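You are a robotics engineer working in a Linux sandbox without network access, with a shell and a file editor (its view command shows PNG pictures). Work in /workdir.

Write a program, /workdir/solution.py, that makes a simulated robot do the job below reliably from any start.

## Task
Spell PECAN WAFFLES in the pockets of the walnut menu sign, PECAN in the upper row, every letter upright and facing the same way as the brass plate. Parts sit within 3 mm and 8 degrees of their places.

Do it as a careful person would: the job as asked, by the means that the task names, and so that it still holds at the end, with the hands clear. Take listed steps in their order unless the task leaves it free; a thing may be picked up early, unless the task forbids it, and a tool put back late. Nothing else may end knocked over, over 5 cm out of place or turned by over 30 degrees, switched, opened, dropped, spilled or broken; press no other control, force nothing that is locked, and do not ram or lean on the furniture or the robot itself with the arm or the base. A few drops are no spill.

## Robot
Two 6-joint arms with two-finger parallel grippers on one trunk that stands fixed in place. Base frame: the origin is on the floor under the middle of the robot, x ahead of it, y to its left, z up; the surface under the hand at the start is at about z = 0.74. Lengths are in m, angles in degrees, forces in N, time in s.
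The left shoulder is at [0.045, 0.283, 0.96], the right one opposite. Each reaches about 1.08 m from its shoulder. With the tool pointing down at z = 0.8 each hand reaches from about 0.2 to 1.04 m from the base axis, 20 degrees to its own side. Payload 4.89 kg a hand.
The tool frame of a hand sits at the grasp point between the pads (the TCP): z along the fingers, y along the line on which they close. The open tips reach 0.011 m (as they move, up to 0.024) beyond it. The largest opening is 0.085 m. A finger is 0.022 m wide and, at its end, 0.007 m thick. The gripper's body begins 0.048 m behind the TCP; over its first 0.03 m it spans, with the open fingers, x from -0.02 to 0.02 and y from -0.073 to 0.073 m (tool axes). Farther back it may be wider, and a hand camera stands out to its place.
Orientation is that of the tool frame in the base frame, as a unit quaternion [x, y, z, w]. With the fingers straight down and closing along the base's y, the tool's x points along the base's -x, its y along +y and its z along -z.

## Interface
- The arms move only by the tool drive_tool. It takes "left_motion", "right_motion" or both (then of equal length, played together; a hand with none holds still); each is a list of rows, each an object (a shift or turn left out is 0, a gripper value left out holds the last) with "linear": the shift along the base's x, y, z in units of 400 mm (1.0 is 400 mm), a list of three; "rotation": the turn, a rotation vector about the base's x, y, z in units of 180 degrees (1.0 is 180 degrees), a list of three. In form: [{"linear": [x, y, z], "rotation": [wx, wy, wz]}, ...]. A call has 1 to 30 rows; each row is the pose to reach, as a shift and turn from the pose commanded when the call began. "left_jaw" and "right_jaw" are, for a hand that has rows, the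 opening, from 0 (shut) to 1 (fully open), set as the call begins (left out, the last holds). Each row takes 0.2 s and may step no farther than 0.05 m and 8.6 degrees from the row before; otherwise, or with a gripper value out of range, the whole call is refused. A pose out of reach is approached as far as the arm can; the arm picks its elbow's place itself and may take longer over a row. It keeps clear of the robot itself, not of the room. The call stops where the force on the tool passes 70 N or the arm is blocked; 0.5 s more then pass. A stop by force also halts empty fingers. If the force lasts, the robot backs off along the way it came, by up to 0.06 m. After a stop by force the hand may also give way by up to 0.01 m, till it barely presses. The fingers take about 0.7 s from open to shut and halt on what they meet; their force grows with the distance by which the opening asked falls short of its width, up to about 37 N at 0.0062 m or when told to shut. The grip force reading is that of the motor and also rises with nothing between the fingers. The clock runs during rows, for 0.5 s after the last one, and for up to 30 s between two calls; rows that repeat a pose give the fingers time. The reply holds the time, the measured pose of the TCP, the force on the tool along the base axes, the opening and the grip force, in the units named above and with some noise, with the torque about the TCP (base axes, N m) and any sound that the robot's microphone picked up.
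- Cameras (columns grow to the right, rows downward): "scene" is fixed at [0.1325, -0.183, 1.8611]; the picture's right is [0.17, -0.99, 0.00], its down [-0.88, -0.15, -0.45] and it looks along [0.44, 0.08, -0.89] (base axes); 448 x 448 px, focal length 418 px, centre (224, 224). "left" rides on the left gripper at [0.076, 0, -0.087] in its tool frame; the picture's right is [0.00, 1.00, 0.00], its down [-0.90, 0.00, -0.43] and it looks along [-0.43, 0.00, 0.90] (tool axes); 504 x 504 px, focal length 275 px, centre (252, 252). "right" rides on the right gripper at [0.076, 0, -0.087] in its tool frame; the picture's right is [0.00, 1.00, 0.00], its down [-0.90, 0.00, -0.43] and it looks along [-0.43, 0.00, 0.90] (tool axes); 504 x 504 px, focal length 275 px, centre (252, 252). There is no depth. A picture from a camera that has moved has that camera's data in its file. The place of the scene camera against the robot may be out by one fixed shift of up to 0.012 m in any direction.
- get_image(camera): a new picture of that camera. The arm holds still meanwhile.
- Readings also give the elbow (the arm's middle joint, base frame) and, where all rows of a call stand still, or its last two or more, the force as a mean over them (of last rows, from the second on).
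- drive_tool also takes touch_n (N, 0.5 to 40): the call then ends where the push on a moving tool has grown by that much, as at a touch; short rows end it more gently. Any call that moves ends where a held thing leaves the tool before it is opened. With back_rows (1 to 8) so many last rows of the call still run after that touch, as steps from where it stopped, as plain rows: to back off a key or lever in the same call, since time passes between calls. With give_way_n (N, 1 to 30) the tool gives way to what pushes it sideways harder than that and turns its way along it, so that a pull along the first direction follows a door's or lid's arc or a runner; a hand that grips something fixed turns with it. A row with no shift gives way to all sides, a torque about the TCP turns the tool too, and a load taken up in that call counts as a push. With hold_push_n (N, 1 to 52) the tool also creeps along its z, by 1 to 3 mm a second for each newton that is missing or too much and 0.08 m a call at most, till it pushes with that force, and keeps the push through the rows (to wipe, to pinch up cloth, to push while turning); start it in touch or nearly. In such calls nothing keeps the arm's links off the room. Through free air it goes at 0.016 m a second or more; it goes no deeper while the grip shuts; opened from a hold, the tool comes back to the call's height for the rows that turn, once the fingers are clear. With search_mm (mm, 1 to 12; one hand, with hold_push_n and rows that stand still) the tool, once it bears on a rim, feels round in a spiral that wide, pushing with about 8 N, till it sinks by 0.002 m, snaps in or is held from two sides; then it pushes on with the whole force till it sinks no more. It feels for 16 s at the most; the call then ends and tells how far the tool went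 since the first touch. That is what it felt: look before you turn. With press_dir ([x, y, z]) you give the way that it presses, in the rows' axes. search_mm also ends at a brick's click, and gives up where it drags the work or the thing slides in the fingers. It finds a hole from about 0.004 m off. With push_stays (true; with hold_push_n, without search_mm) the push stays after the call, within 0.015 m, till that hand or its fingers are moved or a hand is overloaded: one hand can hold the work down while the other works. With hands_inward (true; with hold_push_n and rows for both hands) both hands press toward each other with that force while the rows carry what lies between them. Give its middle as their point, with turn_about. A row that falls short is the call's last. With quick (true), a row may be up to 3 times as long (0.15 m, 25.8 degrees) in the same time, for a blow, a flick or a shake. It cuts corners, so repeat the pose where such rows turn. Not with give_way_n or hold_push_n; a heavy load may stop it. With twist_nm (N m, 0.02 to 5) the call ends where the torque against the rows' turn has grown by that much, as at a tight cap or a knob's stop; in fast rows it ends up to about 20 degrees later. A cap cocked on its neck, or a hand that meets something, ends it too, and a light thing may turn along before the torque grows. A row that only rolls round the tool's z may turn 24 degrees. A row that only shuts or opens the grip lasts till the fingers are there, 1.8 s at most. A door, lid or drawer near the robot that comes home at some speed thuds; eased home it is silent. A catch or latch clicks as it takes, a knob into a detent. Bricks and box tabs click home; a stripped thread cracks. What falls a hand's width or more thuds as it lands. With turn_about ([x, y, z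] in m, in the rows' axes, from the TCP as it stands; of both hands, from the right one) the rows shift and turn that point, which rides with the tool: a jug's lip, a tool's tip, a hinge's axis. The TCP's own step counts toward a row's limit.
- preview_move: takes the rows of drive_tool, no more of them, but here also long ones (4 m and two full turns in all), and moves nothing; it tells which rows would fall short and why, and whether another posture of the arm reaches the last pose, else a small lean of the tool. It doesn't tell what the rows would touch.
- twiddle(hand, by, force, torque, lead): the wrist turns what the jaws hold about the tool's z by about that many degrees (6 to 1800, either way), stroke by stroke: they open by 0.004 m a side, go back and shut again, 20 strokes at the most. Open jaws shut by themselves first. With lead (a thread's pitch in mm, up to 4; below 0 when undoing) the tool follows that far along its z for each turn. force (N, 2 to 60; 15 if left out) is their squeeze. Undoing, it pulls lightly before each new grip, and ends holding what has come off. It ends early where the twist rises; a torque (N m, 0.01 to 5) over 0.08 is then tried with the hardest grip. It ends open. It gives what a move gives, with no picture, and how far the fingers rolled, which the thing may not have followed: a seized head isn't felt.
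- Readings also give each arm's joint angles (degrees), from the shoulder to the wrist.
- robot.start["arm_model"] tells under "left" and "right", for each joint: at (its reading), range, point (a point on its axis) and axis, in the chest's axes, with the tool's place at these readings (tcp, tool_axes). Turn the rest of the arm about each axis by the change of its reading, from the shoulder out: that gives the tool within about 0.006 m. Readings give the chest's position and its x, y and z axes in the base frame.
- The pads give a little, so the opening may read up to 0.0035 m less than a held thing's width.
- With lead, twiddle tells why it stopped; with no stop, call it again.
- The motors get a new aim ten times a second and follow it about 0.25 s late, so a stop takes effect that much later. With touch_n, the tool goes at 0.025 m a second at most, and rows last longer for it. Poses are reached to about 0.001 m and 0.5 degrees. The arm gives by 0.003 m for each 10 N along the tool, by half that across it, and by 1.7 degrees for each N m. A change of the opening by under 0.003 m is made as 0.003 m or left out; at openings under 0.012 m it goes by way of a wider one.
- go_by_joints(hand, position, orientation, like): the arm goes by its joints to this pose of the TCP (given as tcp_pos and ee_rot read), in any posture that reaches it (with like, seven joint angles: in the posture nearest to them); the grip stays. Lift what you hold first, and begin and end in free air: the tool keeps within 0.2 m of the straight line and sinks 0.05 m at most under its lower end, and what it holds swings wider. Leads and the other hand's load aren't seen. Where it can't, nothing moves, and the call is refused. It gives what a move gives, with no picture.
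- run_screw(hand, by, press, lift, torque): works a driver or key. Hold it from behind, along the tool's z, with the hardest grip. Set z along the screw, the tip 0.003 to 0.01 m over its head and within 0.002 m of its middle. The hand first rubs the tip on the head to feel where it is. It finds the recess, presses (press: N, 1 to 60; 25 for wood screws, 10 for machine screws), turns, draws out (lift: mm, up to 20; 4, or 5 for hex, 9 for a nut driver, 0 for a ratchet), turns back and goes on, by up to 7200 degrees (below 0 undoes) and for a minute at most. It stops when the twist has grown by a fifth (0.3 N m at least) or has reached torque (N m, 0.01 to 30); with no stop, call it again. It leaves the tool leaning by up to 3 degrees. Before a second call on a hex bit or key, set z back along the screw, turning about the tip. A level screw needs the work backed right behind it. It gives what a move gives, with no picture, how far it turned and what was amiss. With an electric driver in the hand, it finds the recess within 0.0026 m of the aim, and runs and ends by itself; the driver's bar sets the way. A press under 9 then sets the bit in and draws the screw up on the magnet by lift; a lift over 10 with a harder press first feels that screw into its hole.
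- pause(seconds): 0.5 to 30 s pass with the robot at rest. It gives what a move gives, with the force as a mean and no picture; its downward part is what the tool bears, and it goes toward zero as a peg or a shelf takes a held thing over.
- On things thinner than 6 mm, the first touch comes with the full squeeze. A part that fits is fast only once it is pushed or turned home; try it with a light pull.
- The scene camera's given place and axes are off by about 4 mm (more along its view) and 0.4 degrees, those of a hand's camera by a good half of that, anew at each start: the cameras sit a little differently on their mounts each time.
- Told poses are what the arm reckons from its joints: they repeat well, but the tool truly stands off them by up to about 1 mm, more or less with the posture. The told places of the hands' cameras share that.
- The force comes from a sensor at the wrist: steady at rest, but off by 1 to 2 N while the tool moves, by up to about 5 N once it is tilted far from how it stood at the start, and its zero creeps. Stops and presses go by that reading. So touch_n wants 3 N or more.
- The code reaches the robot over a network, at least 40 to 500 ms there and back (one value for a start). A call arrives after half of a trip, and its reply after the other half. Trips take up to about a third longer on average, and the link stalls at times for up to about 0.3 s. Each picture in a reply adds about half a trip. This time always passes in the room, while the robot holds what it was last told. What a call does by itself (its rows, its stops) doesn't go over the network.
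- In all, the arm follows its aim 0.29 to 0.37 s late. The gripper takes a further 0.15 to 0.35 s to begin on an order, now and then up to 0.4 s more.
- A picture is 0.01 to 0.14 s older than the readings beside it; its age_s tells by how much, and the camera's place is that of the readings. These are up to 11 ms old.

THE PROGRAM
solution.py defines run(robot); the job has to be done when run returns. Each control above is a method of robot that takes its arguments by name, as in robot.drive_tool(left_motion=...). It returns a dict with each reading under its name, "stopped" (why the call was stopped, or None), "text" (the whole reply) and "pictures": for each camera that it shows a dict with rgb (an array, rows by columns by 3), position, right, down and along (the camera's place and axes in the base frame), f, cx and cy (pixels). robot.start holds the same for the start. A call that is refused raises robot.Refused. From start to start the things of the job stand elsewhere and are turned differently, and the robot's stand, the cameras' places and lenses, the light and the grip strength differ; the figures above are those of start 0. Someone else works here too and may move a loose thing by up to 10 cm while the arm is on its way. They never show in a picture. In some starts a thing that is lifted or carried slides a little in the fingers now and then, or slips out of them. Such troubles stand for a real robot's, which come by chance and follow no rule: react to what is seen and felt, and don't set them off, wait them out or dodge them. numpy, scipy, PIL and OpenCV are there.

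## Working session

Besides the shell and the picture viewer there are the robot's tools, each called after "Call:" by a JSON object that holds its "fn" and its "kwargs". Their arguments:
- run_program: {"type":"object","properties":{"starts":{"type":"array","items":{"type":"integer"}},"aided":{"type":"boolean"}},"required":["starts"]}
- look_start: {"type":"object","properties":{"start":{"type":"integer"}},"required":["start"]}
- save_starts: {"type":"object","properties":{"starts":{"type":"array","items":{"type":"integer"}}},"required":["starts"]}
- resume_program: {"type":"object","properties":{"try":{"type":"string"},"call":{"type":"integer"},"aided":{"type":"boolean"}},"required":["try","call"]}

Start 0 reads:
clock: 0.0
left_tcp_pos: [0.656, 0.2202, 1.0237]
left_ee_rot: [0.0, 1.0, 0.0, 0.0]
left_wrist_force: [0.0, 0.0, 0.0]
left_ft_torque: [0.0, 0.0, 0.0]
left_width: 0.0851
left_grasp_force: 0.0
left_joint angles: [6.2, 18.4, 0.0, 86.0, 104.5, 90.0, 6.2]
left_elbow: [0.1929, 0.3991, 1.3631]
right_tcp_pos: [0.6428, -0.3255, 1.0408]
right_ee_rot: [0.0, 1.0, 0.0, 0.0]
right_wrist_force: [0.0, 0.0, 0.0]
right_ft_torque: [0.0, 0.0, 0.0]
right_width: 0.0851
right_grasp_force: 0.0
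right_joint angles: [-3.9, 12.7, 0.0, 90.8, 103.6, 90.0, -3.9]
right_elbow: [0.154, -0.419, 1.3751]
chest position: [-0.0001, 0.0001, 0.96]
chest axes: [[1.0, -0.0001, 0.0], [0.0001, 1.0, 0.0], [0.0, 0.0, 1.0]]
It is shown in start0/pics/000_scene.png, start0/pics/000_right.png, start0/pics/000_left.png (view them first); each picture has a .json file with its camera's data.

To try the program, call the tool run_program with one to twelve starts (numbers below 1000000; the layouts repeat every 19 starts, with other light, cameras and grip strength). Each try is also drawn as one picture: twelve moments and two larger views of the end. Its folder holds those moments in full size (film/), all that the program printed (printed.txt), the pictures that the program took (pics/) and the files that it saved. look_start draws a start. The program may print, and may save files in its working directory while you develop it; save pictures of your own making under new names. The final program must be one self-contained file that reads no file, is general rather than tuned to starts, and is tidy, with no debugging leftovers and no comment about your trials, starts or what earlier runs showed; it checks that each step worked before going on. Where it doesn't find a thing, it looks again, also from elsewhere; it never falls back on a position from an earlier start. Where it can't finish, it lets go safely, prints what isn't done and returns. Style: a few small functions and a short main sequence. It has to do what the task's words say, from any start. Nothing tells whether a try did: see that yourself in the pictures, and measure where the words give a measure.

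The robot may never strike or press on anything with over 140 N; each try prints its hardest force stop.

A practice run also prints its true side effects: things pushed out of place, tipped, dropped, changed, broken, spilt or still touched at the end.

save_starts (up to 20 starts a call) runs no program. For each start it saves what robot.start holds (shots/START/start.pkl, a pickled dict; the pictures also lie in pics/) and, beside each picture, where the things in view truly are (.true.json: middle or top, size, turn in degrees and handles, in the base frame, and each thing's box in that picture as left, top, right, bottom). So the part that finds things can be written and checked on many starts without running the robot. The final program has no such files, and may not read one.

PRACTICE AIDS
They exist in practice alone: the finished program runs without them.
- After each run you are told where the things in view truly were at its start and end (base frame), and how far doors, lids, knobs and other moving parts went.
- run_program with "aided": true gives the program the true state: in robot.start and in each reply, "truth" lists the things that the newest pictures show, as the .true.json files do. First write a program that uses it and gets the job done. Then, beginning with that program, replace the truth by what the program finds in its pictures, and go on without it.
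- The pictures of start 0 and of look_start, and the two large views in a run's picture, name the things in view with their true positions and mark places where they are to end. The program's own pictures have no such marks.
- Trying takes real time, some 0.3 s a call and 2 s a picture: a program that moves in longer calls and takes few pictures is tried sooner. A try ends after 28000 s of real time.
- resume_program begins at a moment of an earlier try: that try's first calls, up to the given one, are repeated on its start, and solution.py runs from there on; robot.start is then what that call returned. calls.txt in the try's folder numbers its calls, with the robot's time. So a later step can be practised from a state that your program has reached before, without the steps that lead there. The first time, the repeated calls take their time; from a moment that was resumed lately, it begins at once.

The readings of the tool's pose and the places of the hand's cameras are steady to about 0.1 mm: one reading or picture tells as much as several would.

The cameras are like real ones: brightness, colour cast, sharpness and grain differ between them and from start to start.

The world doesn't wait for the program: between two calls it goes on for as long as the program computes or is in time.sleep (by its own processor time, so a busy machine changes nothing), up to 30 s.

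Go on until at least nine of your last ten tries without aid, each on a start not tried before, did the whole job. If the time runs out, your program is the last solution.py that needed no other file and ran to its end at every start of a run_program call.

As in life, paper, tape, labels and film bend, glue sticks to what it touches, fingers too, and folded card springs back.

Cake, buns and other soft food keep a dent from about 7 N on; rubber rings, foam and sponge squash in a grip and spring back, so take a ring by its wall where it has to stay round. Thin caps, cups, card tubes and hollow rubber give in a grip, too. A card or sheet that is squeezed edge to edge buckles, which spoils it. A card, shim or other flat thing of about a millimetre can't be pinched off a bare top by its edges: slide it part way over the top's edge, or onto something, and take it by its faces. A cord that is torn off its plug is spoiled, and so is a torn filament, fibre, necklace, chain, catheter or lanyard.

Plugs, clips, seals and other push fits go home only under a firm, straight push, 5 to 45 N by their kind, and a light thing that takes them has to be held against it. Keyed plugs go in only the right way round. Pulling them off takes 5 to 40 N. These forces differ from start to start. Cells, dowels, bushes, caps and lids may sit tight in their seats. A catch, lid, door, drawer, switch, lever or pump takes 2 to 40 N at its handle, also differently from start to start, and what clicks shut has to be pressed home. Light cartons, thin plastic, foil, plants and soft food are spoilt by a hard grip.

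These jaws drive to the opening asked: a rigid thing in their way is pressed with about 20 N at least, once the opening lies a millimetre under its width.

```bash
cd /workdir; ls -laR . | head -50; cat start0/pics/*.json; nproc; python3 -V; python3 -c "import cv2, scipy, numpy; print(cv2.__version__, scipy.__version__, numpy.__version__)"
```

```text
.:
total 16
drwxr-xr-x  4 agent agent 4096 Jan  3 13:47 .
drwxr-xr-x 22 root  root  4096 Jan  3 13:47 ..
drwxr-xr-x  2 agent agent 4096 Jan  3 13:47 pics
drwxr-xr-x  3 agent agent 4096 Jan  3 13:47 start0

./pics:
total 8
drwxr-xr-x 2 agent agent 4096 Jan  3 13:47 .
drwxr-xr-x 4 agent agent 4096 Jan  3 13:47 ..

./start0:
total 12
drwxr-xr-x 3 agent agent 4096 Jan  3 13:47 .
drwxr-xr-x 4 agent agent 4096 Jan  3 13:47 ..
drwxr-xr-x 2 agent agent 4096 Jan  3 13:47 pics

./start0/pics:
total 1012
drwxr-xr-x 2 agent agent   4096 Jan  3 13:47 .
drwxr-xr-x 3 agent agent   4096 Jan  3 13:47 ..
-rw-r--r-- 1 agent agent    197 Jan  1  1970 000_left.json
-rw-r--r-- 1 agent agent 323039 Jan  1  1970 000_left.png
-rw-r--r-- 1 agent agent    196 Jan  1  1970 000_right.json
-rw-r--r-- 1 agent agent 304353 Jan  1  1970 000_right.png
-rw-r--r-- 1 agent agent    198 Jan  1  1970 000_scene.json
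-rw-r--r-- 1 agent agent 384849 Jan  1  1970 000_scene.png
{"position": [0.5809, 0.2207, 1.1101], "right": [0.0004, 1.0, -0.0001], "down": [0.9027, -0.0003, 0.4303], "along": [0.4303, -0.0002, -0.9027], "f": 275.2, "cx": 252.0, "cy": 252.0, "age_s": 0.042}{"position": [0.5665, -0.3253, 1.1272], "right": [0.0004, 1.0, 0.0006], "down": [0.9027, -0.0006, 0.4305], "along": [0.4305, 0.0004, -0.9027], "f": 275.2, "cx": 252.0, "cy": 252.0, "age_s": 0.031}{"position": [0.1325, -0.183, 1.8611], "right": [0.1696, -0.9855, 0.0], "down": [-0.8802, -0.1515, -0.4497], "along": [0.4432, 0.0763, -0.8932], "f": 417.8, "cx": 224.0, "cy": 224.0, "age_s": 0.074}2
Python 3.13.15
4.12.0 1.16.1 2.3.5
```

View /workdir/start0/pics/000_scene.png

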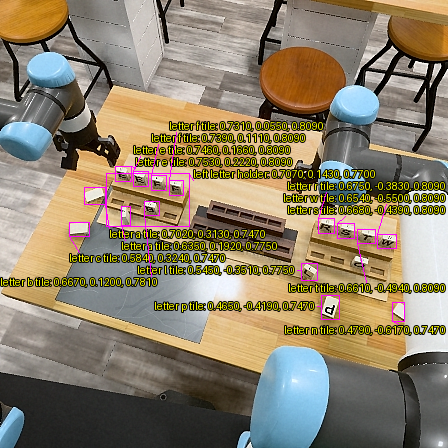

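View /workdir/start0/pics/000_right.png

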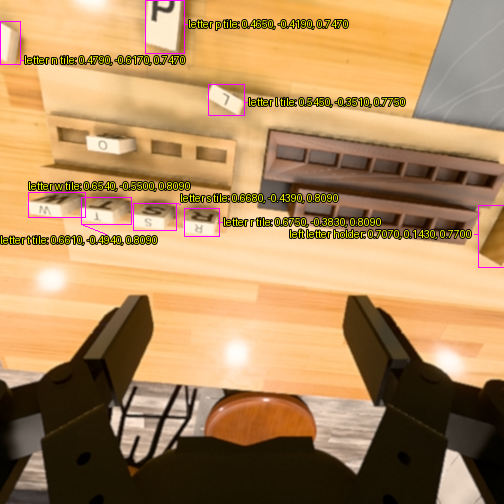

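View /workdir/start0/pics/000_left.png

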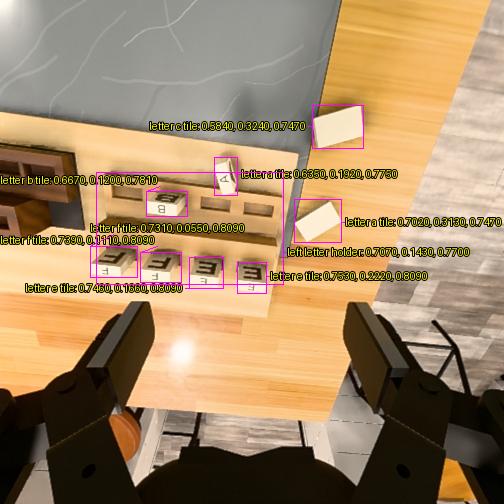

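Call:
{"fn": "save_starts", "kwargs": {"starts": [0,1,2,3,4,5,6,7,8,9,10,11,12,13,14,15,16,17,18]}}

```text
shots/0: start.pkl, pics/000_scene.true.json, pics/000_right.true.json, pics/000_left.true.json
shots/1: start.pkl, pics/000_scene.true.json, pics/000_right.true.json, pics/000_left.true.json
shots/2: start.pkl, pics/000_scene.true.json, pics/000_right.true.json, pics/000_left.true.json
shots/3: start.pkl, pics/000_scene.true.json, pics/000_right.true.json, pics/000_left.true.json
shots/4: start.pkl, pics/000_scene.true.json, pics/000_right.true.json, pics/000_left.true.json
shots/5: start.pkl, pics/000_scene.true.json, pics/000_right.true.json, pics/000_left.true.json
shots/6: start.pkl, pics/000_scene.true.json, pics/000_right.true.json, pics/000_left.true.json
shots/7: start.pkl, pics/000_scene.true.json, pics/000_right.true.json, pics/000_left.true.json
shots/8: start.pkl, pics/000_scene.true.json, pics/000_right.true.json, pics/000_left.true.json
shots/9: start.pkl, pics/000_scene.true.json, pics/000_right.true.json, pics/000_left.true.json
shots/10: start.pkl, pics/000_scene.true.json, pics/000_right.true.json, pics/000_left.true.json
shots/11: start.pkl, pics/000_scene.true.json, pics/000_right.true.json, pics/000_left.true.json
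shots/12: start.pkl, pics/000_scene.true.json, pics/000_right.true.json, pics/000_left.true.json
shots/13: start.pkl, pics/000_scene.true.json, pics/000_right.true.json, pics/000_left.true.json
shots/14: start.pkl, pics/000_scene.true.json, pics/000_right.true.json, pics/000_left.true.json
shots/15: start.pkl, pics/000_scene.true.json, pics/000_right.true.json, pics/000_left.true.json
shots/16: start.pkl, pics/000_scene.true.json, pics/000_right.true.json, pics/000_left.true.json
shots/17: start.pkl, pics/000_scene.true.json, pics/000_right.true.json, pics/000_left.true.json
shots/18: start.pkl, pics/000_scene.true.json, pics/000_right.true.json, pics/000_left.true.json
```

Call:
{"fn": "look_start", "kwargs": {"start": 1}}

```text
clock: 0.0
left_tcp_pos: [0.5912, 0.3378, 1.0273]
left_ee_rot: [0.0, 1.0, 0.0, -0.001]
left_wrist_force: [0.0, 0.0, 0.0]
left_ft_torque: [0.0, 0.0, 0.0]
left_width: 0.0851
left_grasp_force: 0.0
left_joint angles: [-5.6, 6.2, 0.0, 100.6, 106.7, 90.0, -5.6]
left_elbow: [0.106, 0.4182, 1.383]
right_tcp_pos: [0.6522, -0.1587, 1.0034]
right_ee_rot: [0.0, 1.0, 0.0, 0.0]
right_wrist_force: [0.0, 0.0, 0.0]
right_ft_torque: [0.0, 0.0, 0.0]
right_width: 0.0851
right_grasp_force: 0.0
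right_joint angles: [11.9, 21.7, 0.0, 84.6, 106.2, 90.0, 11.8]
right_elbow: [0.212, -0.3809, 1.3549]
chest position: [-0.0001, -0.0002, 0.9602]
chest axes: [[1.0, 0.0, 0.0], [0.0, 1.0, 0.0], [0.0, 0.0, 1.0]]
pictures: runs/002_start1/pics/000_scene.png, runs/002_start1/pics/000_right.png, runs/002_start1/pics/000_left.png
```

```bash
cd /workdir; cat shots/0/pics/000_scene.true.json; echo; python3 -c "
import pickle
s=pickle.load(open('shots/0/start.pkl','rb'))
for k,v in s.items():
    if k=='pictures':
        for c,p in v.items(): print(c,{a:(b if a!='rgb' else b.shape) for a,b in p.items()})
    else: print(k,v)
"; ls shots/0/pics
```

```text
{"time_s": 0.0, "things": [{"name": "letter a tile", "centre": [0.702, 0.313, 0.747], "size": [0.034, 0.015, 0.054], "yaw": -146.0, "tilt": 90, "foot_top_z": [0.74, 0.755], "box": [84, 187, 105, 204]}, {"name": "letter a tile", "centre": [0.635, 0.192, 0.775], "size": [0.034, 0.015, 0.054], "yaw": -166.0, "tilt": 0, "foot_top_z": [0.748, 0.802], "box": [121, 206, 130, 225]}, {"name": "letter c tile", "centre": [0.584, 0.324, 0.747], "size": [0.034, 0.015, 0.054], "yaw": -164.0, "tilt": 90, "foot_top_z": [0.74, 0.755], "box": [69, 222, 89, 236]}, {"name": "letter e tile", "centre": [0.753, 0.222, 0.809], "size": [0.034, 0.015, 0.054], "yaw": -97.0, "tilt": 0, "foot_top_z": [0.782, 0.836], "box": [115, 166, 131, 181]}, {"name": "letter e tile", "centre": [0.746, 0.166, 0.809], "size": [0.034, 0.015, 0.054], "yaw": -97.0, "tilt": 0, "foot_top_z": [0.782, 0.836], "box": [133, 171, 148, 186]}, {"name": "letter f tile", "centre": [0.739, 0.111, 0.809], "size": [0.034, 0.015, 0.054], "yaw": -97.0, "tilt": 0, "foot_top_z": [0.782, 0.836], "box": [151, 175, 166, 190]}, {"name": "letter f tile", "centre": [0.731, 0.055, 0.809], "size":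 [0.034, 0.015, 0.054], "yaw": -97.0, "tilt": 0, "foot_top_z": [0.782, 0.836], "box": [169, 180, 183, 195]}, {"name": "letter l tile", "centre": [0.545, -0.351, 0.775], "size": [0.034, 0.015, 0.054], "yaw": -117.0, "tilt": 0, "foot_top_z": [0.748, 0.802], "box": [301, 263, 317, 280]}, {"name": "letter n tile", "centre": [0.479, -0.617, 0.747], "size": [0.034, 0.015, 0.054], "yaw": -28.0, "tilt": 90, "foot_top_z": [0.74, 0.755], "box": [392, 302, 404, 321]}, {"name": "letter p tile", "centre": [0.465, -0.419, 0.747], "size": [0.034, 0.015, 0.054], "yaw": 76.0, "tilt": 90, "foot_top_z": [0.74, 0.755], "box": [321, 295, 339, 319]}, {"name": "letter s tile", "centre": [0.668, -0.439, 0.809], "size": [0.034, 0.015, 0.054], "yaw": -97.0, "tilt": 0, "foot_top_z": [0.782, 0.836], "box": [337, 223, 354, 238]}, {"name": "letter w tile", "centre": [0.654, -0.55, 0.809], "size": [0.034, 0.015, 0.054], "yaw": -97.0, "tilt": 0, "foot_top_z": [0.782, 0.836], "box": [377, 234, 396, 248]}, {"name": "letter r tile", "centre": [0.675, -0.383, 0.809], "size": [0.034, 0.015, 0.054], "yaw": -97.0, "tilt": 0, "foot_top_z": [0.782, 0.836], "box": [318, 218, 334, 233]}, {"name": "letter b tile", "centre": [0.667, 0.12, 0.781], "size": [0.034, 0.015, 0.054], "yaw": -97.0, "tilt": 0, "foot_top_z": [0.754, 0.808], "box": [144, 201, 159, 215]}, {"name": "left letter holder", "centre": [0.707, 0.143, 0.77], "size": [0.226, 0.112, 0.044], "yaw": -97.0, "tilt": 0, "foot_top_z": [0.748, 0.792], "box": [106, 173, 189, 226]}, {"name": "letter t tile", "centre": [0.661, -0.494, 0.809], "size": [0.034, 0.015, 0.054], "yaw": -97.0, "tilt": 0, "foot_top_z": [0.782, 0.836], "box": [357, 229, 375, 243]}]}
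stopped None
text clock: 0.0
left_tcp_pos: [0.656, 0.2202, 1.0237]
left_ee_rot: [0.0, 1.0, 0.0, 0.0]
left_wrist_force: [0.0, 0.0, 0.0]
left_ft_torque: [0.0, 0.0, 0.0]
left_width: 0.0851
left_grasp_force: 0.0
left_joint angles: [6.2, 18.4, 0.0, 86.0, 104.5, 90.0, 6.2]
left_elbow: [0.1929, 0.3991, 1.3631]
right_tcp_pos: [0.6428, -0.3255, 1.0408]
right_ee_rot: [0.0, 1.0, 0.0, 0.0]
right_wrist_force: [0.0, 0.0, 0.0]
right_ft_torque: [0.0, 0.0, 0.0]
right_width: 0.0851
right_grasp_force: 0.0
right_joint angles: [-3.9, 12.7, 0.0, 90.8, 103.6, 90.0, -3.9]
right_elbow: [0.154, -0.419, 1.3751]
chest position: [-0.0001, 0.0001, 0.96]
chest axes: [[1.0, -0.0001, 0.0], [0.0001, 1.0, 0.0], [0.0, 0.0, 1.0]]
clock 0.0
left_tcp_pos [0.656, 0.2202, 1.0237]
left_ee_rot [0.0, 1.0, 0.0, 0.0]
left_wrist_force [0.0, 0.0, 0.0]
left_ft_torque [0.0, 0.0, 0.0]
left_width 0.0851
left_grasp_force 0.0
left_joint angles [6.2, 18.4, 0.0, 86.0, 104.5, 90.0, 6.2]
left_elbow [0.1929, 0.3991, 1.3631]
right_tcp_pos [0.6428, -0.3255, 1.0408]
right_ee_rot [0.0, 1.0, 0.0, 0.0]
right_wrist_force [0.0, 0.0, 0.0]
right_ft_torque [0.0, 0.0, 0.0]
right_width 0.0851
right_grasp_force 0.0
right_joint angles [-3.9, 12.7, 0.0, 90.8, 103.6, 90.0, -3.9]
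right_elbow [0.154, -0.419, 1.3751]
chest position [-0.0001, 0.0001, 0.96]
chest axes [[1.0, -0.0001, 0.0], [0.0001, 1.0, 0.0], [0.0, 0.0, 1.0]]
scene {'position': array([ 0.1325, -0.183 ,  1.8611]), 'right': array([ 0.1696, -0.9855,  0.    ]), 'down': array([-0.8802, -0.1515, -0.4497]), 'along': array([ 0.4432,  0.0763, -0.8932]), 'f': 417.8, 'cx': 224.0, 'cy': 224.0, 'age_s': 0.074, 'rgb': (448, 448, 3)}
right {'position': array([ 0.5665, -0.3253,  1.1272]), 'right': array([4.e-04, 1.e+00, 6.e-04]), 'down': array([ 9.027e-01, -6.000e-04,  4.305e-01]), 'along': array([ 4.305e-01,  4.000e-04, -9.027e-01]), 'f': 275.2, 'cx': 252.0, 'cy': 252.0, 'age_s': 0.031, 'rgb': (504, 504, 3)}
left {'position': array([0.5809, 0.2207, 1.1101]), 'right': array([ 4.e-04,  1.e+00, -1.e-04]), 'down': array([ 9.027e-01, -3.000e-04,  4.303e-01]), 'along': array([ 4.303e-01, -2.000e-04, -9.027e-01]), 'f': 275.2, 'cx': 252.0, 'cy': 252.0, 'age_s': 0.042, 'rgb': (504, 504, 3)}
arm_model {'left': {'at': [6.21, 18.4, 0.0, 86.03, 104.48, 89.99, 6.21], 'range': [[-170.0, 170.0], [-95.0, 112.0], [0.0, 0.0], [2.0, 164.0], [-66.0, 273.0], [-170.0, 170.0], [-175.0, 175.0]], 'point': [[0.06, 0.42, 0.0], [0.0451, 0.2828, 0.0], [0.0451, 0.2828, 0.0], [0.1926, 0.3985, 0.4033], [0.57, 0.3575, 0.3055], [0.5563, 0.2312, 0.3055], [0.6558, 0.2204, 0.2056]], 'axis': [[0.0, 0.0, -1.0], [0.1082, 0.9941, 0.0], [0.0, 0.0, 0.0], [0.1082, 0.9941, 0.0], [-0.1082, -0.9941, 0.0], [0.9941, -0.1082, 0.0006], [-0.0006, 0.0002, 1.0]], 'slides': [False, False, False, False, False, False, False], 'tcp': [0.6559, 0.2203, 0.0635], 'tool_axes': [[-1.0, 0.0001, -0.0006], [0.0001, 1.0, -0.0002], [0.0006, -0.0002, -1.0]]}, 'right': {'at': [-3.9, 12.74, 0.0, 90.82, 103.6, 89.98, -3.9], 'range': [[-170.0, 170.0], [-95.0, 112.0], [0.0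, 0.0], [2.0, 164.0], [-66.0, 273.0], [-170.0, 170.0], [-175.0, 175.0]], 'point': [[0.06, -0.42, 0.0], [0.0694, -0.2823, 0.0], [0.0694, -0.2823, 0.0], [0.154, -0.4194, 0.4145], [0.5342, -0.4453, 0.3226], [0.5428, -0.3186, 0.3226], [0.6426, -0.3254, 0.2227]], 'axis': [[0.0, 0.0, 1.0], [0.068, 0.9977, 0.0], [0.0, 0.0, 0.0], [0.068, 0.9977, 0.0], [-0.068, -0.9977, 0.0], [-0.9977, 0.068, -0.0007], [0.0007, 0.0004, -1.0]], 'slides': [False, False, False, False, False, False, False], 'tcp': [0.6427, -0.3253, 0.0807], 'tool_axes': [[-1.0, 0.0, -0.0007], [0.0, 1.0, 0.0004], [0.0007, 0.0004, -1.0]]}}
000_left.json
000_left.png
000_left.true.json
000_right.json
000_right.png
000_right.true.json
000_scene.json
000_scene.png
000_scene.true.json
```

View /workdir/runs/002_start1/pics/000_scene.png

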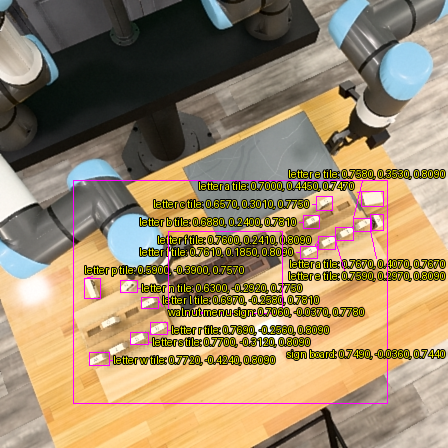

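```bash
cd /workdir; mkdir -p tmp; cat > mont.py <<'E'
import pickle, numpy as np, cv2, json
for g in range(0,19,4):
    rows=[]
    for s in range(g,min(g+4,19)):
        st=pickle.load(open(f'shots/{s}/start.pkl','rb'))
        r=[cv2.resize(st['pictures'][c]['rgb'],(504,504)) for c in ('scene','right','left')]
        r=np.hstack(r).copy(); cv2.putText(r,str(s),(5,30),0,1,(255,0,0),2)
        rows.append(r)
    cv2.imwrite(f'tmp/m{g}.png',np.vstack(rows)[...,::-1])
for s in range(19):
    st=pickle.load(open(f'shots/{s}/start.pkl','rb'))
    T={}
    for c in ('scene','right','left'):
        for t in json.load(open(f'shots/{s}/pics/000_{c}.true.json'))['things']:
            T[(t['name'],tuple(t['centre']))]=t
    print('==',s, st['pictures']['scene']['position'], st['pictures']['scene']['f'],st['pictures']['left']['f'])
    for k in sorted(T):
        t=T[k]
        if 'tile' in t['name'] and abs(t['foot_top_z'][1]-t['foot_top_z'][0]-0.054)<0.002 and t['centre'][2]>0.805 and s>1: continue
        print('  ',t['name'],t['centre'],t['size'] if 'tile' not in t['name'] else '',t['yaw'],t['tilt'],t['foot_top_z'], {a:b for a,b in t.items() if a not in ('name','centre','size','yaw','tilt','foot_top_z','box')} or '')
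E
python3 mont.py
```

```text
== 0 [ 0.1325 -0.183   1.8611] 417.8 275.2
   left letter holder [0.707, 0.143, 0.77] [0.226, 0.112, 0.044] -97.0 0 [0.748, 0.792] 
   letter a tile [0.635, 0.192, 0.775]  -166.0 0 [0.748, 0.802] 
   letter a tile [0.702, 0.313, 0.747]  -146.0 90 [0.74, 0.755] 
   letter b tile [0.667, 0.12, 0.781]  -97.0 0 [0.754, 0.808] 
   letter c tile [0.584, 0.324, 0.747]  -164.0 90 [0.74, 0.755] 
   letter e tile [0.746, 0.166, 0.809]  -97.0 0 [0.782, 0.836] 
   letter e tile [0.753, 0.222, 0.809]  -97.0 0 [0.782, 0.836] 
   letter f tile [0.731, 0.055, 0.809]  -97.0 0 [0.782, 0.836] 
   letter f tile [0.739, 0.111, 0.809]  -97.0 0 [0.782, 0.836] 
   letter l tile [0.545, -0.351, 0.775]  -117.0 0 [0.748, 0.802] 
   letter n tile [0.479, -0.617, 0.747]  -28.0 90 [0.74, 0.755] 
   letter p tile [0.465, -0.419, 0.747]  76.0 90 [0.74, 0.755] 
   letter r tile [0.675, -0.383, 0.809]  -97.0 0 [0.782, 0.836] 
   letter s tile [0.668, -0.439, 0.809]  -97.0 0 [0.782, 0.836] 
   letter t tile [0.661, -0.494, 0.809]  -97.0 0 [0.782, 0.836] 
   letter w tile [0.654, -0.55, 0.809]  -97.0 0 [0.782, 0.836] 
== 1 [ 0.7973 -0.0754  1.8571] 393.3 275.2
   letter a tile [0.7, 0.445, 0.747]  165.0 90 [0.74, 0.755] 
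   letter a tile [0.767, 0.407, 0.767]  -4.0 0 [0.74, 0.794] 
   letter b tile [0.688, 0.24, 0.781]  -89.0 0 [0.754, 0.808] 
   letter c tile [0.657, 0.301, 0.775]  94.0 0 [0.748, 0.802] 
   letter e tile [0.758, 0.353, 0.809]  -89.0 0 [0.782, 0.836] 
   letter e tile [0.759, 0.297, 0.809]  -89.0 0 [0.782, 0.836] 
   letter f tile [0.76, 0.241, 0.809]  -89.0 0 [0.782, 0.836] 
   letter f tile [0.761, 0.185, 0.809]  -89.0 0 [0.782, 0.836] 
   letter l tile [0.697, -0.258, 0.781]  -89.0 0 [0.754, 0.808] 
   letter n tile [0.63, -0.292, 0.775]  110.0 0 [0.748, 0.802] 
   letter p tile [0.59, -0.39, 0.757]  -27.0 90 [0.74, 0.774] 
   letter r tile [0.769, -0.256, 0.809]  -89.0 0 [0.782, 0.836] 
   letter s tile [0.77, -0.312, 0.809]  -89.0 0 [0.782, 0.836] 
   letter w tile [0.772, -0.424, 0.809]  -89.0 0 [0.782, 0.836] 
   sign board [0.749, -0.036, 0.744] [0.86, 0.26, 0.008] -89.0 0 [0.74, 0.748] 
   walnut menu sign [0.706, -0.037, 0.778] [0.308, 0.104, 0.06] -89.0 0 [0.748, 0.808] 
== 2 [ 0.1423 -0.0135  1.8665] 433.5 275.2
   left letter holder [0.637, 0.299, 0.77] [0.226, 0.112, 0.044] -95.0 0 [0.748, 0.792] 
   letter a tile [0.558, 0.245, 0.775]  71.0 0 [0.748, 0.802] 
   letter a tile [0.561, 0.317, 0.775]  -64.0 0 [0.748, 0.802] 
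   letter b tile [0.598, 0.274, 0.781]  -95.0 0 [0.754, 0.808] 
   letter c tile [0.664, 0.454, 0.747]  -149.0 90 [0.74, 0.755] 
   letter l tile [0.559, -0.223, 0.781]  -95.0 0 [0.754, 0.808] 
   letter n tile [0.465, -0.234, 0.767]  -17.0 0 [0.74, 0.794] 
   letter p tile [0.541, -0.467, 0.767]  70.0 0 [0.74, 0.794] 
== 3 [0.6085 0.1893 1.8825] 453.5 275.2
   left letter holder [0.608, 0.288, 0.77] [0.226, 0.112, 0.044] -82.0 0 [0.748, 0.792] 
   letter a tile [0.54, 0.227, 0.775]  165.0 0 [0.748, 0.802] 
   letter a tile [0.572, 0.464, 0.747]  -177.0 90 [0.74, 0.755] 
   letter b tile [0.576, 0.256, 0.781]  -82.0 0 [0.754, 0.808] 
   letter c tile [0.515, 0.385, 0.775]  -27.0 0 [0.748, 0.802] 
   letter l tile [0.641, -0.238, 0.781]  -82.0 0 [0.754, 0.808] 
   letter n tile [0.601, -0.47, 0.767]  -159.0 0 [0.74, 0.794] 
   letter p tile [0.619, -0.361, 0.775]  -169.0 0 [0.748, 0.802] 
   walnut menu sign [0.626, -0.017, 0.778] [0.308, 0.104, 0.06] -82.0 0 [0.748, 0.808] 
== 4 [0.7985 0.0409 1.8884] 393.6 275.2
   letter a tile [0.506, 0.513, 0.767]  -153.0 0 [0.74, 0.794] 
   letter a tile [0.58, 0.397, 0.781]  -87.0 0 [0.754, 0.808] 
   letter b tile [0.583, 0.341, 0.781]  -87.0 0 [0.754, 0.808] 
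   letter c tile [0.627, 0.551, 0.747]  -179.0 90 [0.74, 0.755] 
   letter l tile [0.562, -0.142, 0.775]  176.0 0 [0.748, 0.802] 
   letter n tile [0.546, -0.412, 0.747]  -176.0 90 [0.74, 0.755] 
   letter p tile [0.541, -0.189, 0.775]  147.0 0 [0.748, 0.802] 
   sign board [0.654, 0.068, 0.744] [0.86, 0.26, 0.008] -87.0 0 [0.74, 0.748] 
   walnut menu sign [0.611, 0.065, 0.778] [0.308, 0.104, 0.06] -87.0 0 [0.748, 0.808] 
== 5 [ 0.6779 -0.4236  2.1312] 542.4 275.2
   letter a tile [0.572, 0.507, 0.747]  169.0 90 [0.74, 0.755] 
   letter a tile [0.626, 0.378, 0.781]  -93.0 0 [0.754, 0.808] 
   letter b tile [0.623, 0.322, 0.781]  -93.0 0 [0.754, 0.808] 
   letter c tile [0.579, 0.241, 0.775]  -47.0 0 [0.748, 0.802] 
   letter l tile [0.486, -0.189, 0.747]  107.0 90 [0.74, 0.755] 
   letter n tile [0.456, -0.356, 0.747]  81.0 90 [0.74, 0.755] 
   letter o tile [0.593, -0.287, 0.781]  -93.0 0 [0.754, 0.808] 
   letter p tile [0.543, -0.367, 0.775]  -92.0 0 [0.748, 0.802] 
== 6 [0.9829 0.054  2.1173] 516.6 275.2
   letter a tile [0.623, 0.436, 0.775]  -46.0 0 [0.748, 0.802] 
   letter a tile [0.631, 0.318, 0.775]  21.0 0 [0.748, 0.802] 
   letter c tile [0.622, 0.25, 0.775]  91.0 0 [0.748, 0.802] 
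   letter l tile [0.61, -0.216, 0.781]  -97.0 0 [0.754, 0.808] 
   letter n tile [0.5, -0.332, 0.767]  3.0 0 [0.74, 0.794] 
   letter o tile [0.597, -0.327, 0.781]  -97.0 0 [0.754, 0.808] 
   letter p tile [0.539, -0.282, 0.775]  114.0 0 [0.748, 0.802] 
   walnut menu sign [0.649, 0.002, 0.778] [0.308, 0.104, 0.06] -97.0 0 [0.748, 0.808] 
== 7 [0.8396 0.0517 1.8344] 374.1 275.2
   letter a tile [0.61, 0.467, 0.747]  174.0 90 [0.74, 0.755] 
   letter a tile [0.685, 0.463, 0.767]  160.0 0 [0.74, 0.794] 
   letter b tile [0.673, 0.286, 0.781]  -88.0 0 [0.754, 0.808] 
   letter c tile [0.634, 0.212, 0.775]  138.0 0 [0.748, 0.802] 
   letter l tile [0.603, -0.2, 0.767]  124.0 0 [0.74, 0.794] 
   letter n tile [0.607, -0.414, 0.767]  60.0 0 [0.74, 0.794] 
   letter p tile [0.642, -0.241, 0.775]  91.0 0 [0.748, 0.802] 
   sign board [0.74, 0.011, 0.744] [0.86, 0.26, 0.008] -88.0 0 [0.74, 0.748] 
   walnut menu sign [0.697, 0.009, 0.778] [0.308, 0.104, 0.06] -88.0 0 [0.748, 0.808] 
== 8 [0.7471 0.2489 2.2486] 464.7 275.2
   letter a tile [0.7, 0.247, 0.775]  34.0 0 [0.748, 0.802] 
   letter a tile [0.712, 0.311, 0.775]  6.0 0 [0.748, 0.802] 
   letter c tile [0.819, 0.513, 0.757]  98.0 90 [0.74, 0.774] 
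   letter l tile [0.637, -0.155, 0.781]  -104.0 0 [0.754, 0.808] 
   letter n tile [0.484, -0.287, 0.747]  116.0 90 [0.74, 0.755] 
   letter o tile [0.61, -0.264, 0.781]  -104.0 0 [0.754, 0.808] 
   letter p tile [0.578, -0.355, 0.775]  -7.0 0 [0.748, 0.802] 
   right letter holder [0.652, -0.246, 0.77] [0.226, 0.112, 0.044] -104.0 0 [0.748, 0.792] 
== 9 [ 0.7195 -0.3097  1.8343] 374.3 275.2
   left letter holder [0.731, 0.243, 0.77] [0.226, 0.112, 0.044] -79.0 0 [0.748, 0.792] 
   letter a tile [0.658, 0.414, 0.747]  9.0 90 [0.74, 0.755] 
   letter a tile [0.69, 0.263, 0.781]  -79.0 0 [0.754, 0.808] 
   letter b tile [0.701, 0.208, 0.781]  -79.0 0 [0.754, 0.808] 
   letter c tile [0.669, 0.167, 0.775]  106.0 0 [0.748, 0.802] 
   letter l tile [0.799, -0.28, 0.781]  -79.0 0 [0.754, 0.808] 
   letter n tile [0.81, -0.335, 0.781]  -79.0 0 [0.754, 0.808] 
   letter p tile [0.774, -0.384, 0.775]  -162.0 0 [0.748, 0.802] 
   sign board [0.811, -0.052, 0.744] [0.86, 0.26, 0.008] -79.0 0 [0.74, 0.748] 
   walnut menu sign [0.769, -0.061, 0.778] [0.308, 0.104, 0.06] -79.0 0 [0.748, 0.808] 
== 10 [ 0.643  -0.2103  1.8301] 367.3 275.2
   left letter holder [0.697, 0.317, 0.77] [0.226, 0.112, 0.044] -90.0 0 [0.748, 0.792] 
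   letter a tile [0.611, 0.227, 0.775]  -99.0 0 [0.748, 0.802] 
   letter a tile [0.657, 0.474, 0.747]  173.0 90 [0.74, 0.755] 
   letter b tile [0.66, 0.289, 0.781]  -90.0 0 [0.754, 0.808] 
   letter c tile [0.66, 0.233, 0.781]  -90.0 0 [0.754, 0.808] 
   letter l tile [0.66, -0.209, 0.781]  -90.0 0 [0.754, 0.808] 
   letter n tile [0.601, -0.229, 0.775]  -105.0 0 [0.748, 0.802] 
   letter p tile [0.57, -0.34, 0.767]  -104.0 0 [0.74, 0.794] 
   walnut menu sign [0.674, 0.012, 0.778] [0.308, 0.104, 0.06] -90.0 0 [0.748, 0.808] 
== 11 [0.6067 0.0496 1.8559] 426.3 275.2
   left letter holder [0.72, 0.149, 0.77] [0.226, 0.112, 0.044] -96.0 0 [0.748, 0.792] 
   letter a tile [0.646, 0.2, 0.775]  -47.0 0 [0.748, 0.802] 
   letter a tile [0.665, 0.316, 0.747]  -20.0 90 [0.74, 0.755] 
   letter b tile [0.68, 0.125, 0.781]  -96.0 0 [0.754, 0.808] 
   letter c tile [0.579, -0.013, 0.767]  87.0 0 [0.74, 0.794] 
   letter l tile [0.581, -0.353, 0.775]  -76.0 0 [0.748, 0.802] 
   letter n tile [0.543, -0.459, 0.775]  106.0 0 [0.748, 0.802] 
   letter p tile [0.511, -0.396, 0.757]  -165.0 90 [0.74, 0.774] 
== 12 [ 0.8316 -0.5373  2.1214] 467.4 275.2
   letter a tile [0.659, 0.07, 0.775]  -79.0 0 [0.748, 0.802] 
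   letter a tile [0.69, 0.186, 0.775]  -102.0 0 [0.748, 0.802] 
   letter c tile [0.69, 0.016, 0.781]  -101.0 0 [0.754, 0.808] 
   letter l tile [0.603, -0.417, 0.781]  -101.0 0 [0.754, 0.808] 
   letter n tile [0.469, -0.54, 0.747]  -68.0 90 [0.74, 0.755] 
   letter p tile [0.476, -0.611, 0.767]  61.0 0 [0.74, 0.794] 
   sign board [0.701, -0.212, 0.744] [0.86, 0.26, 0.008] -101.0 0 [0.74, 0.748] 
   walnut menu sign [0.659, -0.203, 0.778] [0.308, 0.104, 0.06] -101.0 0 [0.748, 0.808] 
== 13 [ 0.8296 -0.0972  1.8371] 431.0 275.2
   letter a tile [0.6, 0.167, 0.747]  -81.0 90 [0.74, 0.755] 
   letter a tile [0.788, 0.522, 0.767]  131.0 0 [0.74, 0.794] 
   letter c tile [0.666, 0.547, 0.757]  121.0 90 [0.74, 0.774] 
   letter l tile [0.738, -0.374, 0.767]  -15.0 0 [0.74, 0.794] 
   letter n tile [0.619, -0.151, 0.767]  -78.0 0 [0.74, 0.794] 
   letter o tile [0.705, -0.258, 0.781]  -90.0 0 [0.754, 0.808] 
   letter p tile [0.649, -0.301, 0.775]  -107.0 0 [0.748, 0.802] 
   right letter holder [0.742, -0.231, 0.77] [0.226, 0.112, 0.044] -90.0 0 [0.748, 0.792] 
== 14 [0.7336 0.0405 1.8863] 357.0 275.2
   left letter holder [0.729, 0.264, 0.77] [0.226, 0.112, 0.044] -77.0 0 [0.748, 0.792] 
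   letter a tile [0.645, 0.296, 0.775]  -163.0 0 [0.748, 0.802] 
   letter a tile [0.681, 0.423, 0.747]  -124.0 90 [0.74, 0.755] 
   letter b tile [0.7, 0.228, 0.781]  -77.0 0 [0.754, 0.808] 
   letter c tile [0.66, 0.181, 0.775]  101.0 0 [0.748, 0.802] 
   letter l tile [0.743, -0.264, 0.775]  158.0 0 [0.748, 0.802] 
   letter n tile [0.785, -0.361, 0.775]  -52.0 0 [0.748, 0.802] 
   letter p tile [0.804, -0.453, 0.775]  -159.0 0 [0.748, 0.802] 
   walnut menu sign [0.777, -0.038, 0.778] [0.308, 0.104, 0.06] -77.0 0 [0.748, 0.808] 
== 15 [ 0.6743 -0.1402  1.8856] 305.5 275.2
   letter a tile [0.661, 0.387, 0.775]  159.0 0 [0.748, 0.802] 
   letter a tile [0.723, 0.304, 0.781]  -79.0 0 [0.754, 0.808] 
   letter b tile [0.734, 0.249, 0.781]  -79.0 0 [0.754, 0.808] 
   letter c tile [0.679, 0.3, 0.775]  124.0 0 [0.748, 0.802] 
   letter l tile [0.825, -0.241, 0.781]  -79.0 0 [0.754, 0.808] 
   letter n tile [0.766, -0.321, 0.775]  2.0 0 [0.748, 0.802] 
   letter o tile [0.846, -0.351, 0.781]  -79.0 0 [0.754, 0.808] 
   letter p tile [0.848, -0.485, 0.767]  -138.0 0 [0.74, 0.794] 
   walnut menu sign [0.798, -0.021, 0.778] [0.308, 0.104, 0.06] -79.0 0 [0.748, 0.808] 
== 16 [0.7321 0.0339 1.891 ] 355.3 275.2
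   letter a tile [0.712, 0.474, 0.767]  -134.0 0 [0.74, 0.794] 
   letter a tile [0.783, 0.415, 0.781]  -97.0 0 [0.754, 0.808] 
   letter b tile [0.77, 0.304, 0.781]  -97.0 0 [0.754, 0.808] 
   letter c tile [0.729, 0.349, 0.775]  -114.0 0 [0.748, 0.802] 
   letter l tile [0.713, -0.191, 0.781]  -97.0 0 [0.754, 0.808] 
   letter n tile [0.654, -0.249, 0.775]  19.0 0 [0.748, 0.802] 
   letter o tile [0.7, -0.302, 0.781]  -97.0 0 [0.754, 0.808] 
   letter p tile [0.625, -0.39, 0.775]  98.0 0 [0.748, 0.802] 
== 17 [ 0.5953 -0.469   1.8032] 382.5 275.2
   left letter holder [0.754, 0.207, 0.77] [0.226, 0.112, 0.044] -99.0 0 [0.748, 0.792] 
   letter a tile [0.616, 0.361, 0.747]  -99.0 90 [0.74, 0.755] 
   letter a tile [0.73, 0.348, 0.767]  -19.0 0 [0.74, 0.794] 
   letter b tile [0.714, 0.185, 0.781]  -99.0 0 [0.754, 0.808] 
   letter c tile [0.649, 0.123, 0.775]  81.0 0 [0.748, 0.802] 
   letter l tile [0.607, -0.302, 0.775]  -82.0 0 [0.748, 0.802] 
   letter n tile [0.555, -0.489, 0.775]  159.0 0 [0.748, 0.802] 
   letter p tile [0.557, -0.535, 0.767]  -62.0 0 [0.74, 0.794] 
   walnut menu sign [0.686, -0.091, 0.778] [0.308, 0.104, 0.06] -99.0 0 [0.748, 0.808] 
== 18 [ 0.206  -0.094   1.7839] 413.1 275.2
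   letter a tile [0.641, 0.049, 0.775]  -107.0 0 [0.748, 0.802] 
   letter a tile [0.641, 0.111, 0.775]  26.0 0 [0.748, 0.802] 
   letter c tile [0.668, 0.037, 0.781]  -102.0 0 [0.754, 0.808] 
   letter l tile [0.574, -0.395, 0.781]  -102.0 0 [0.754, 0.808] 
   letter n tile [0.501, -0.458, 0.775]  -125.0 0 [0.748, 0.802] 
   letter p tile [0.456, -0.394, 0.757]  -43.0 90 [0.74, 0.774] 
   sign board [0.676, -0.191, 0.744] [0.86, 0.26, 0.008] -102.0 0 [0.74, 0.748] 
   walnut menu sign [0.634, -0.182, 0.778] [0.308, 0.104, 0.06] -102.0 0 [0.748, 0.808] 
```

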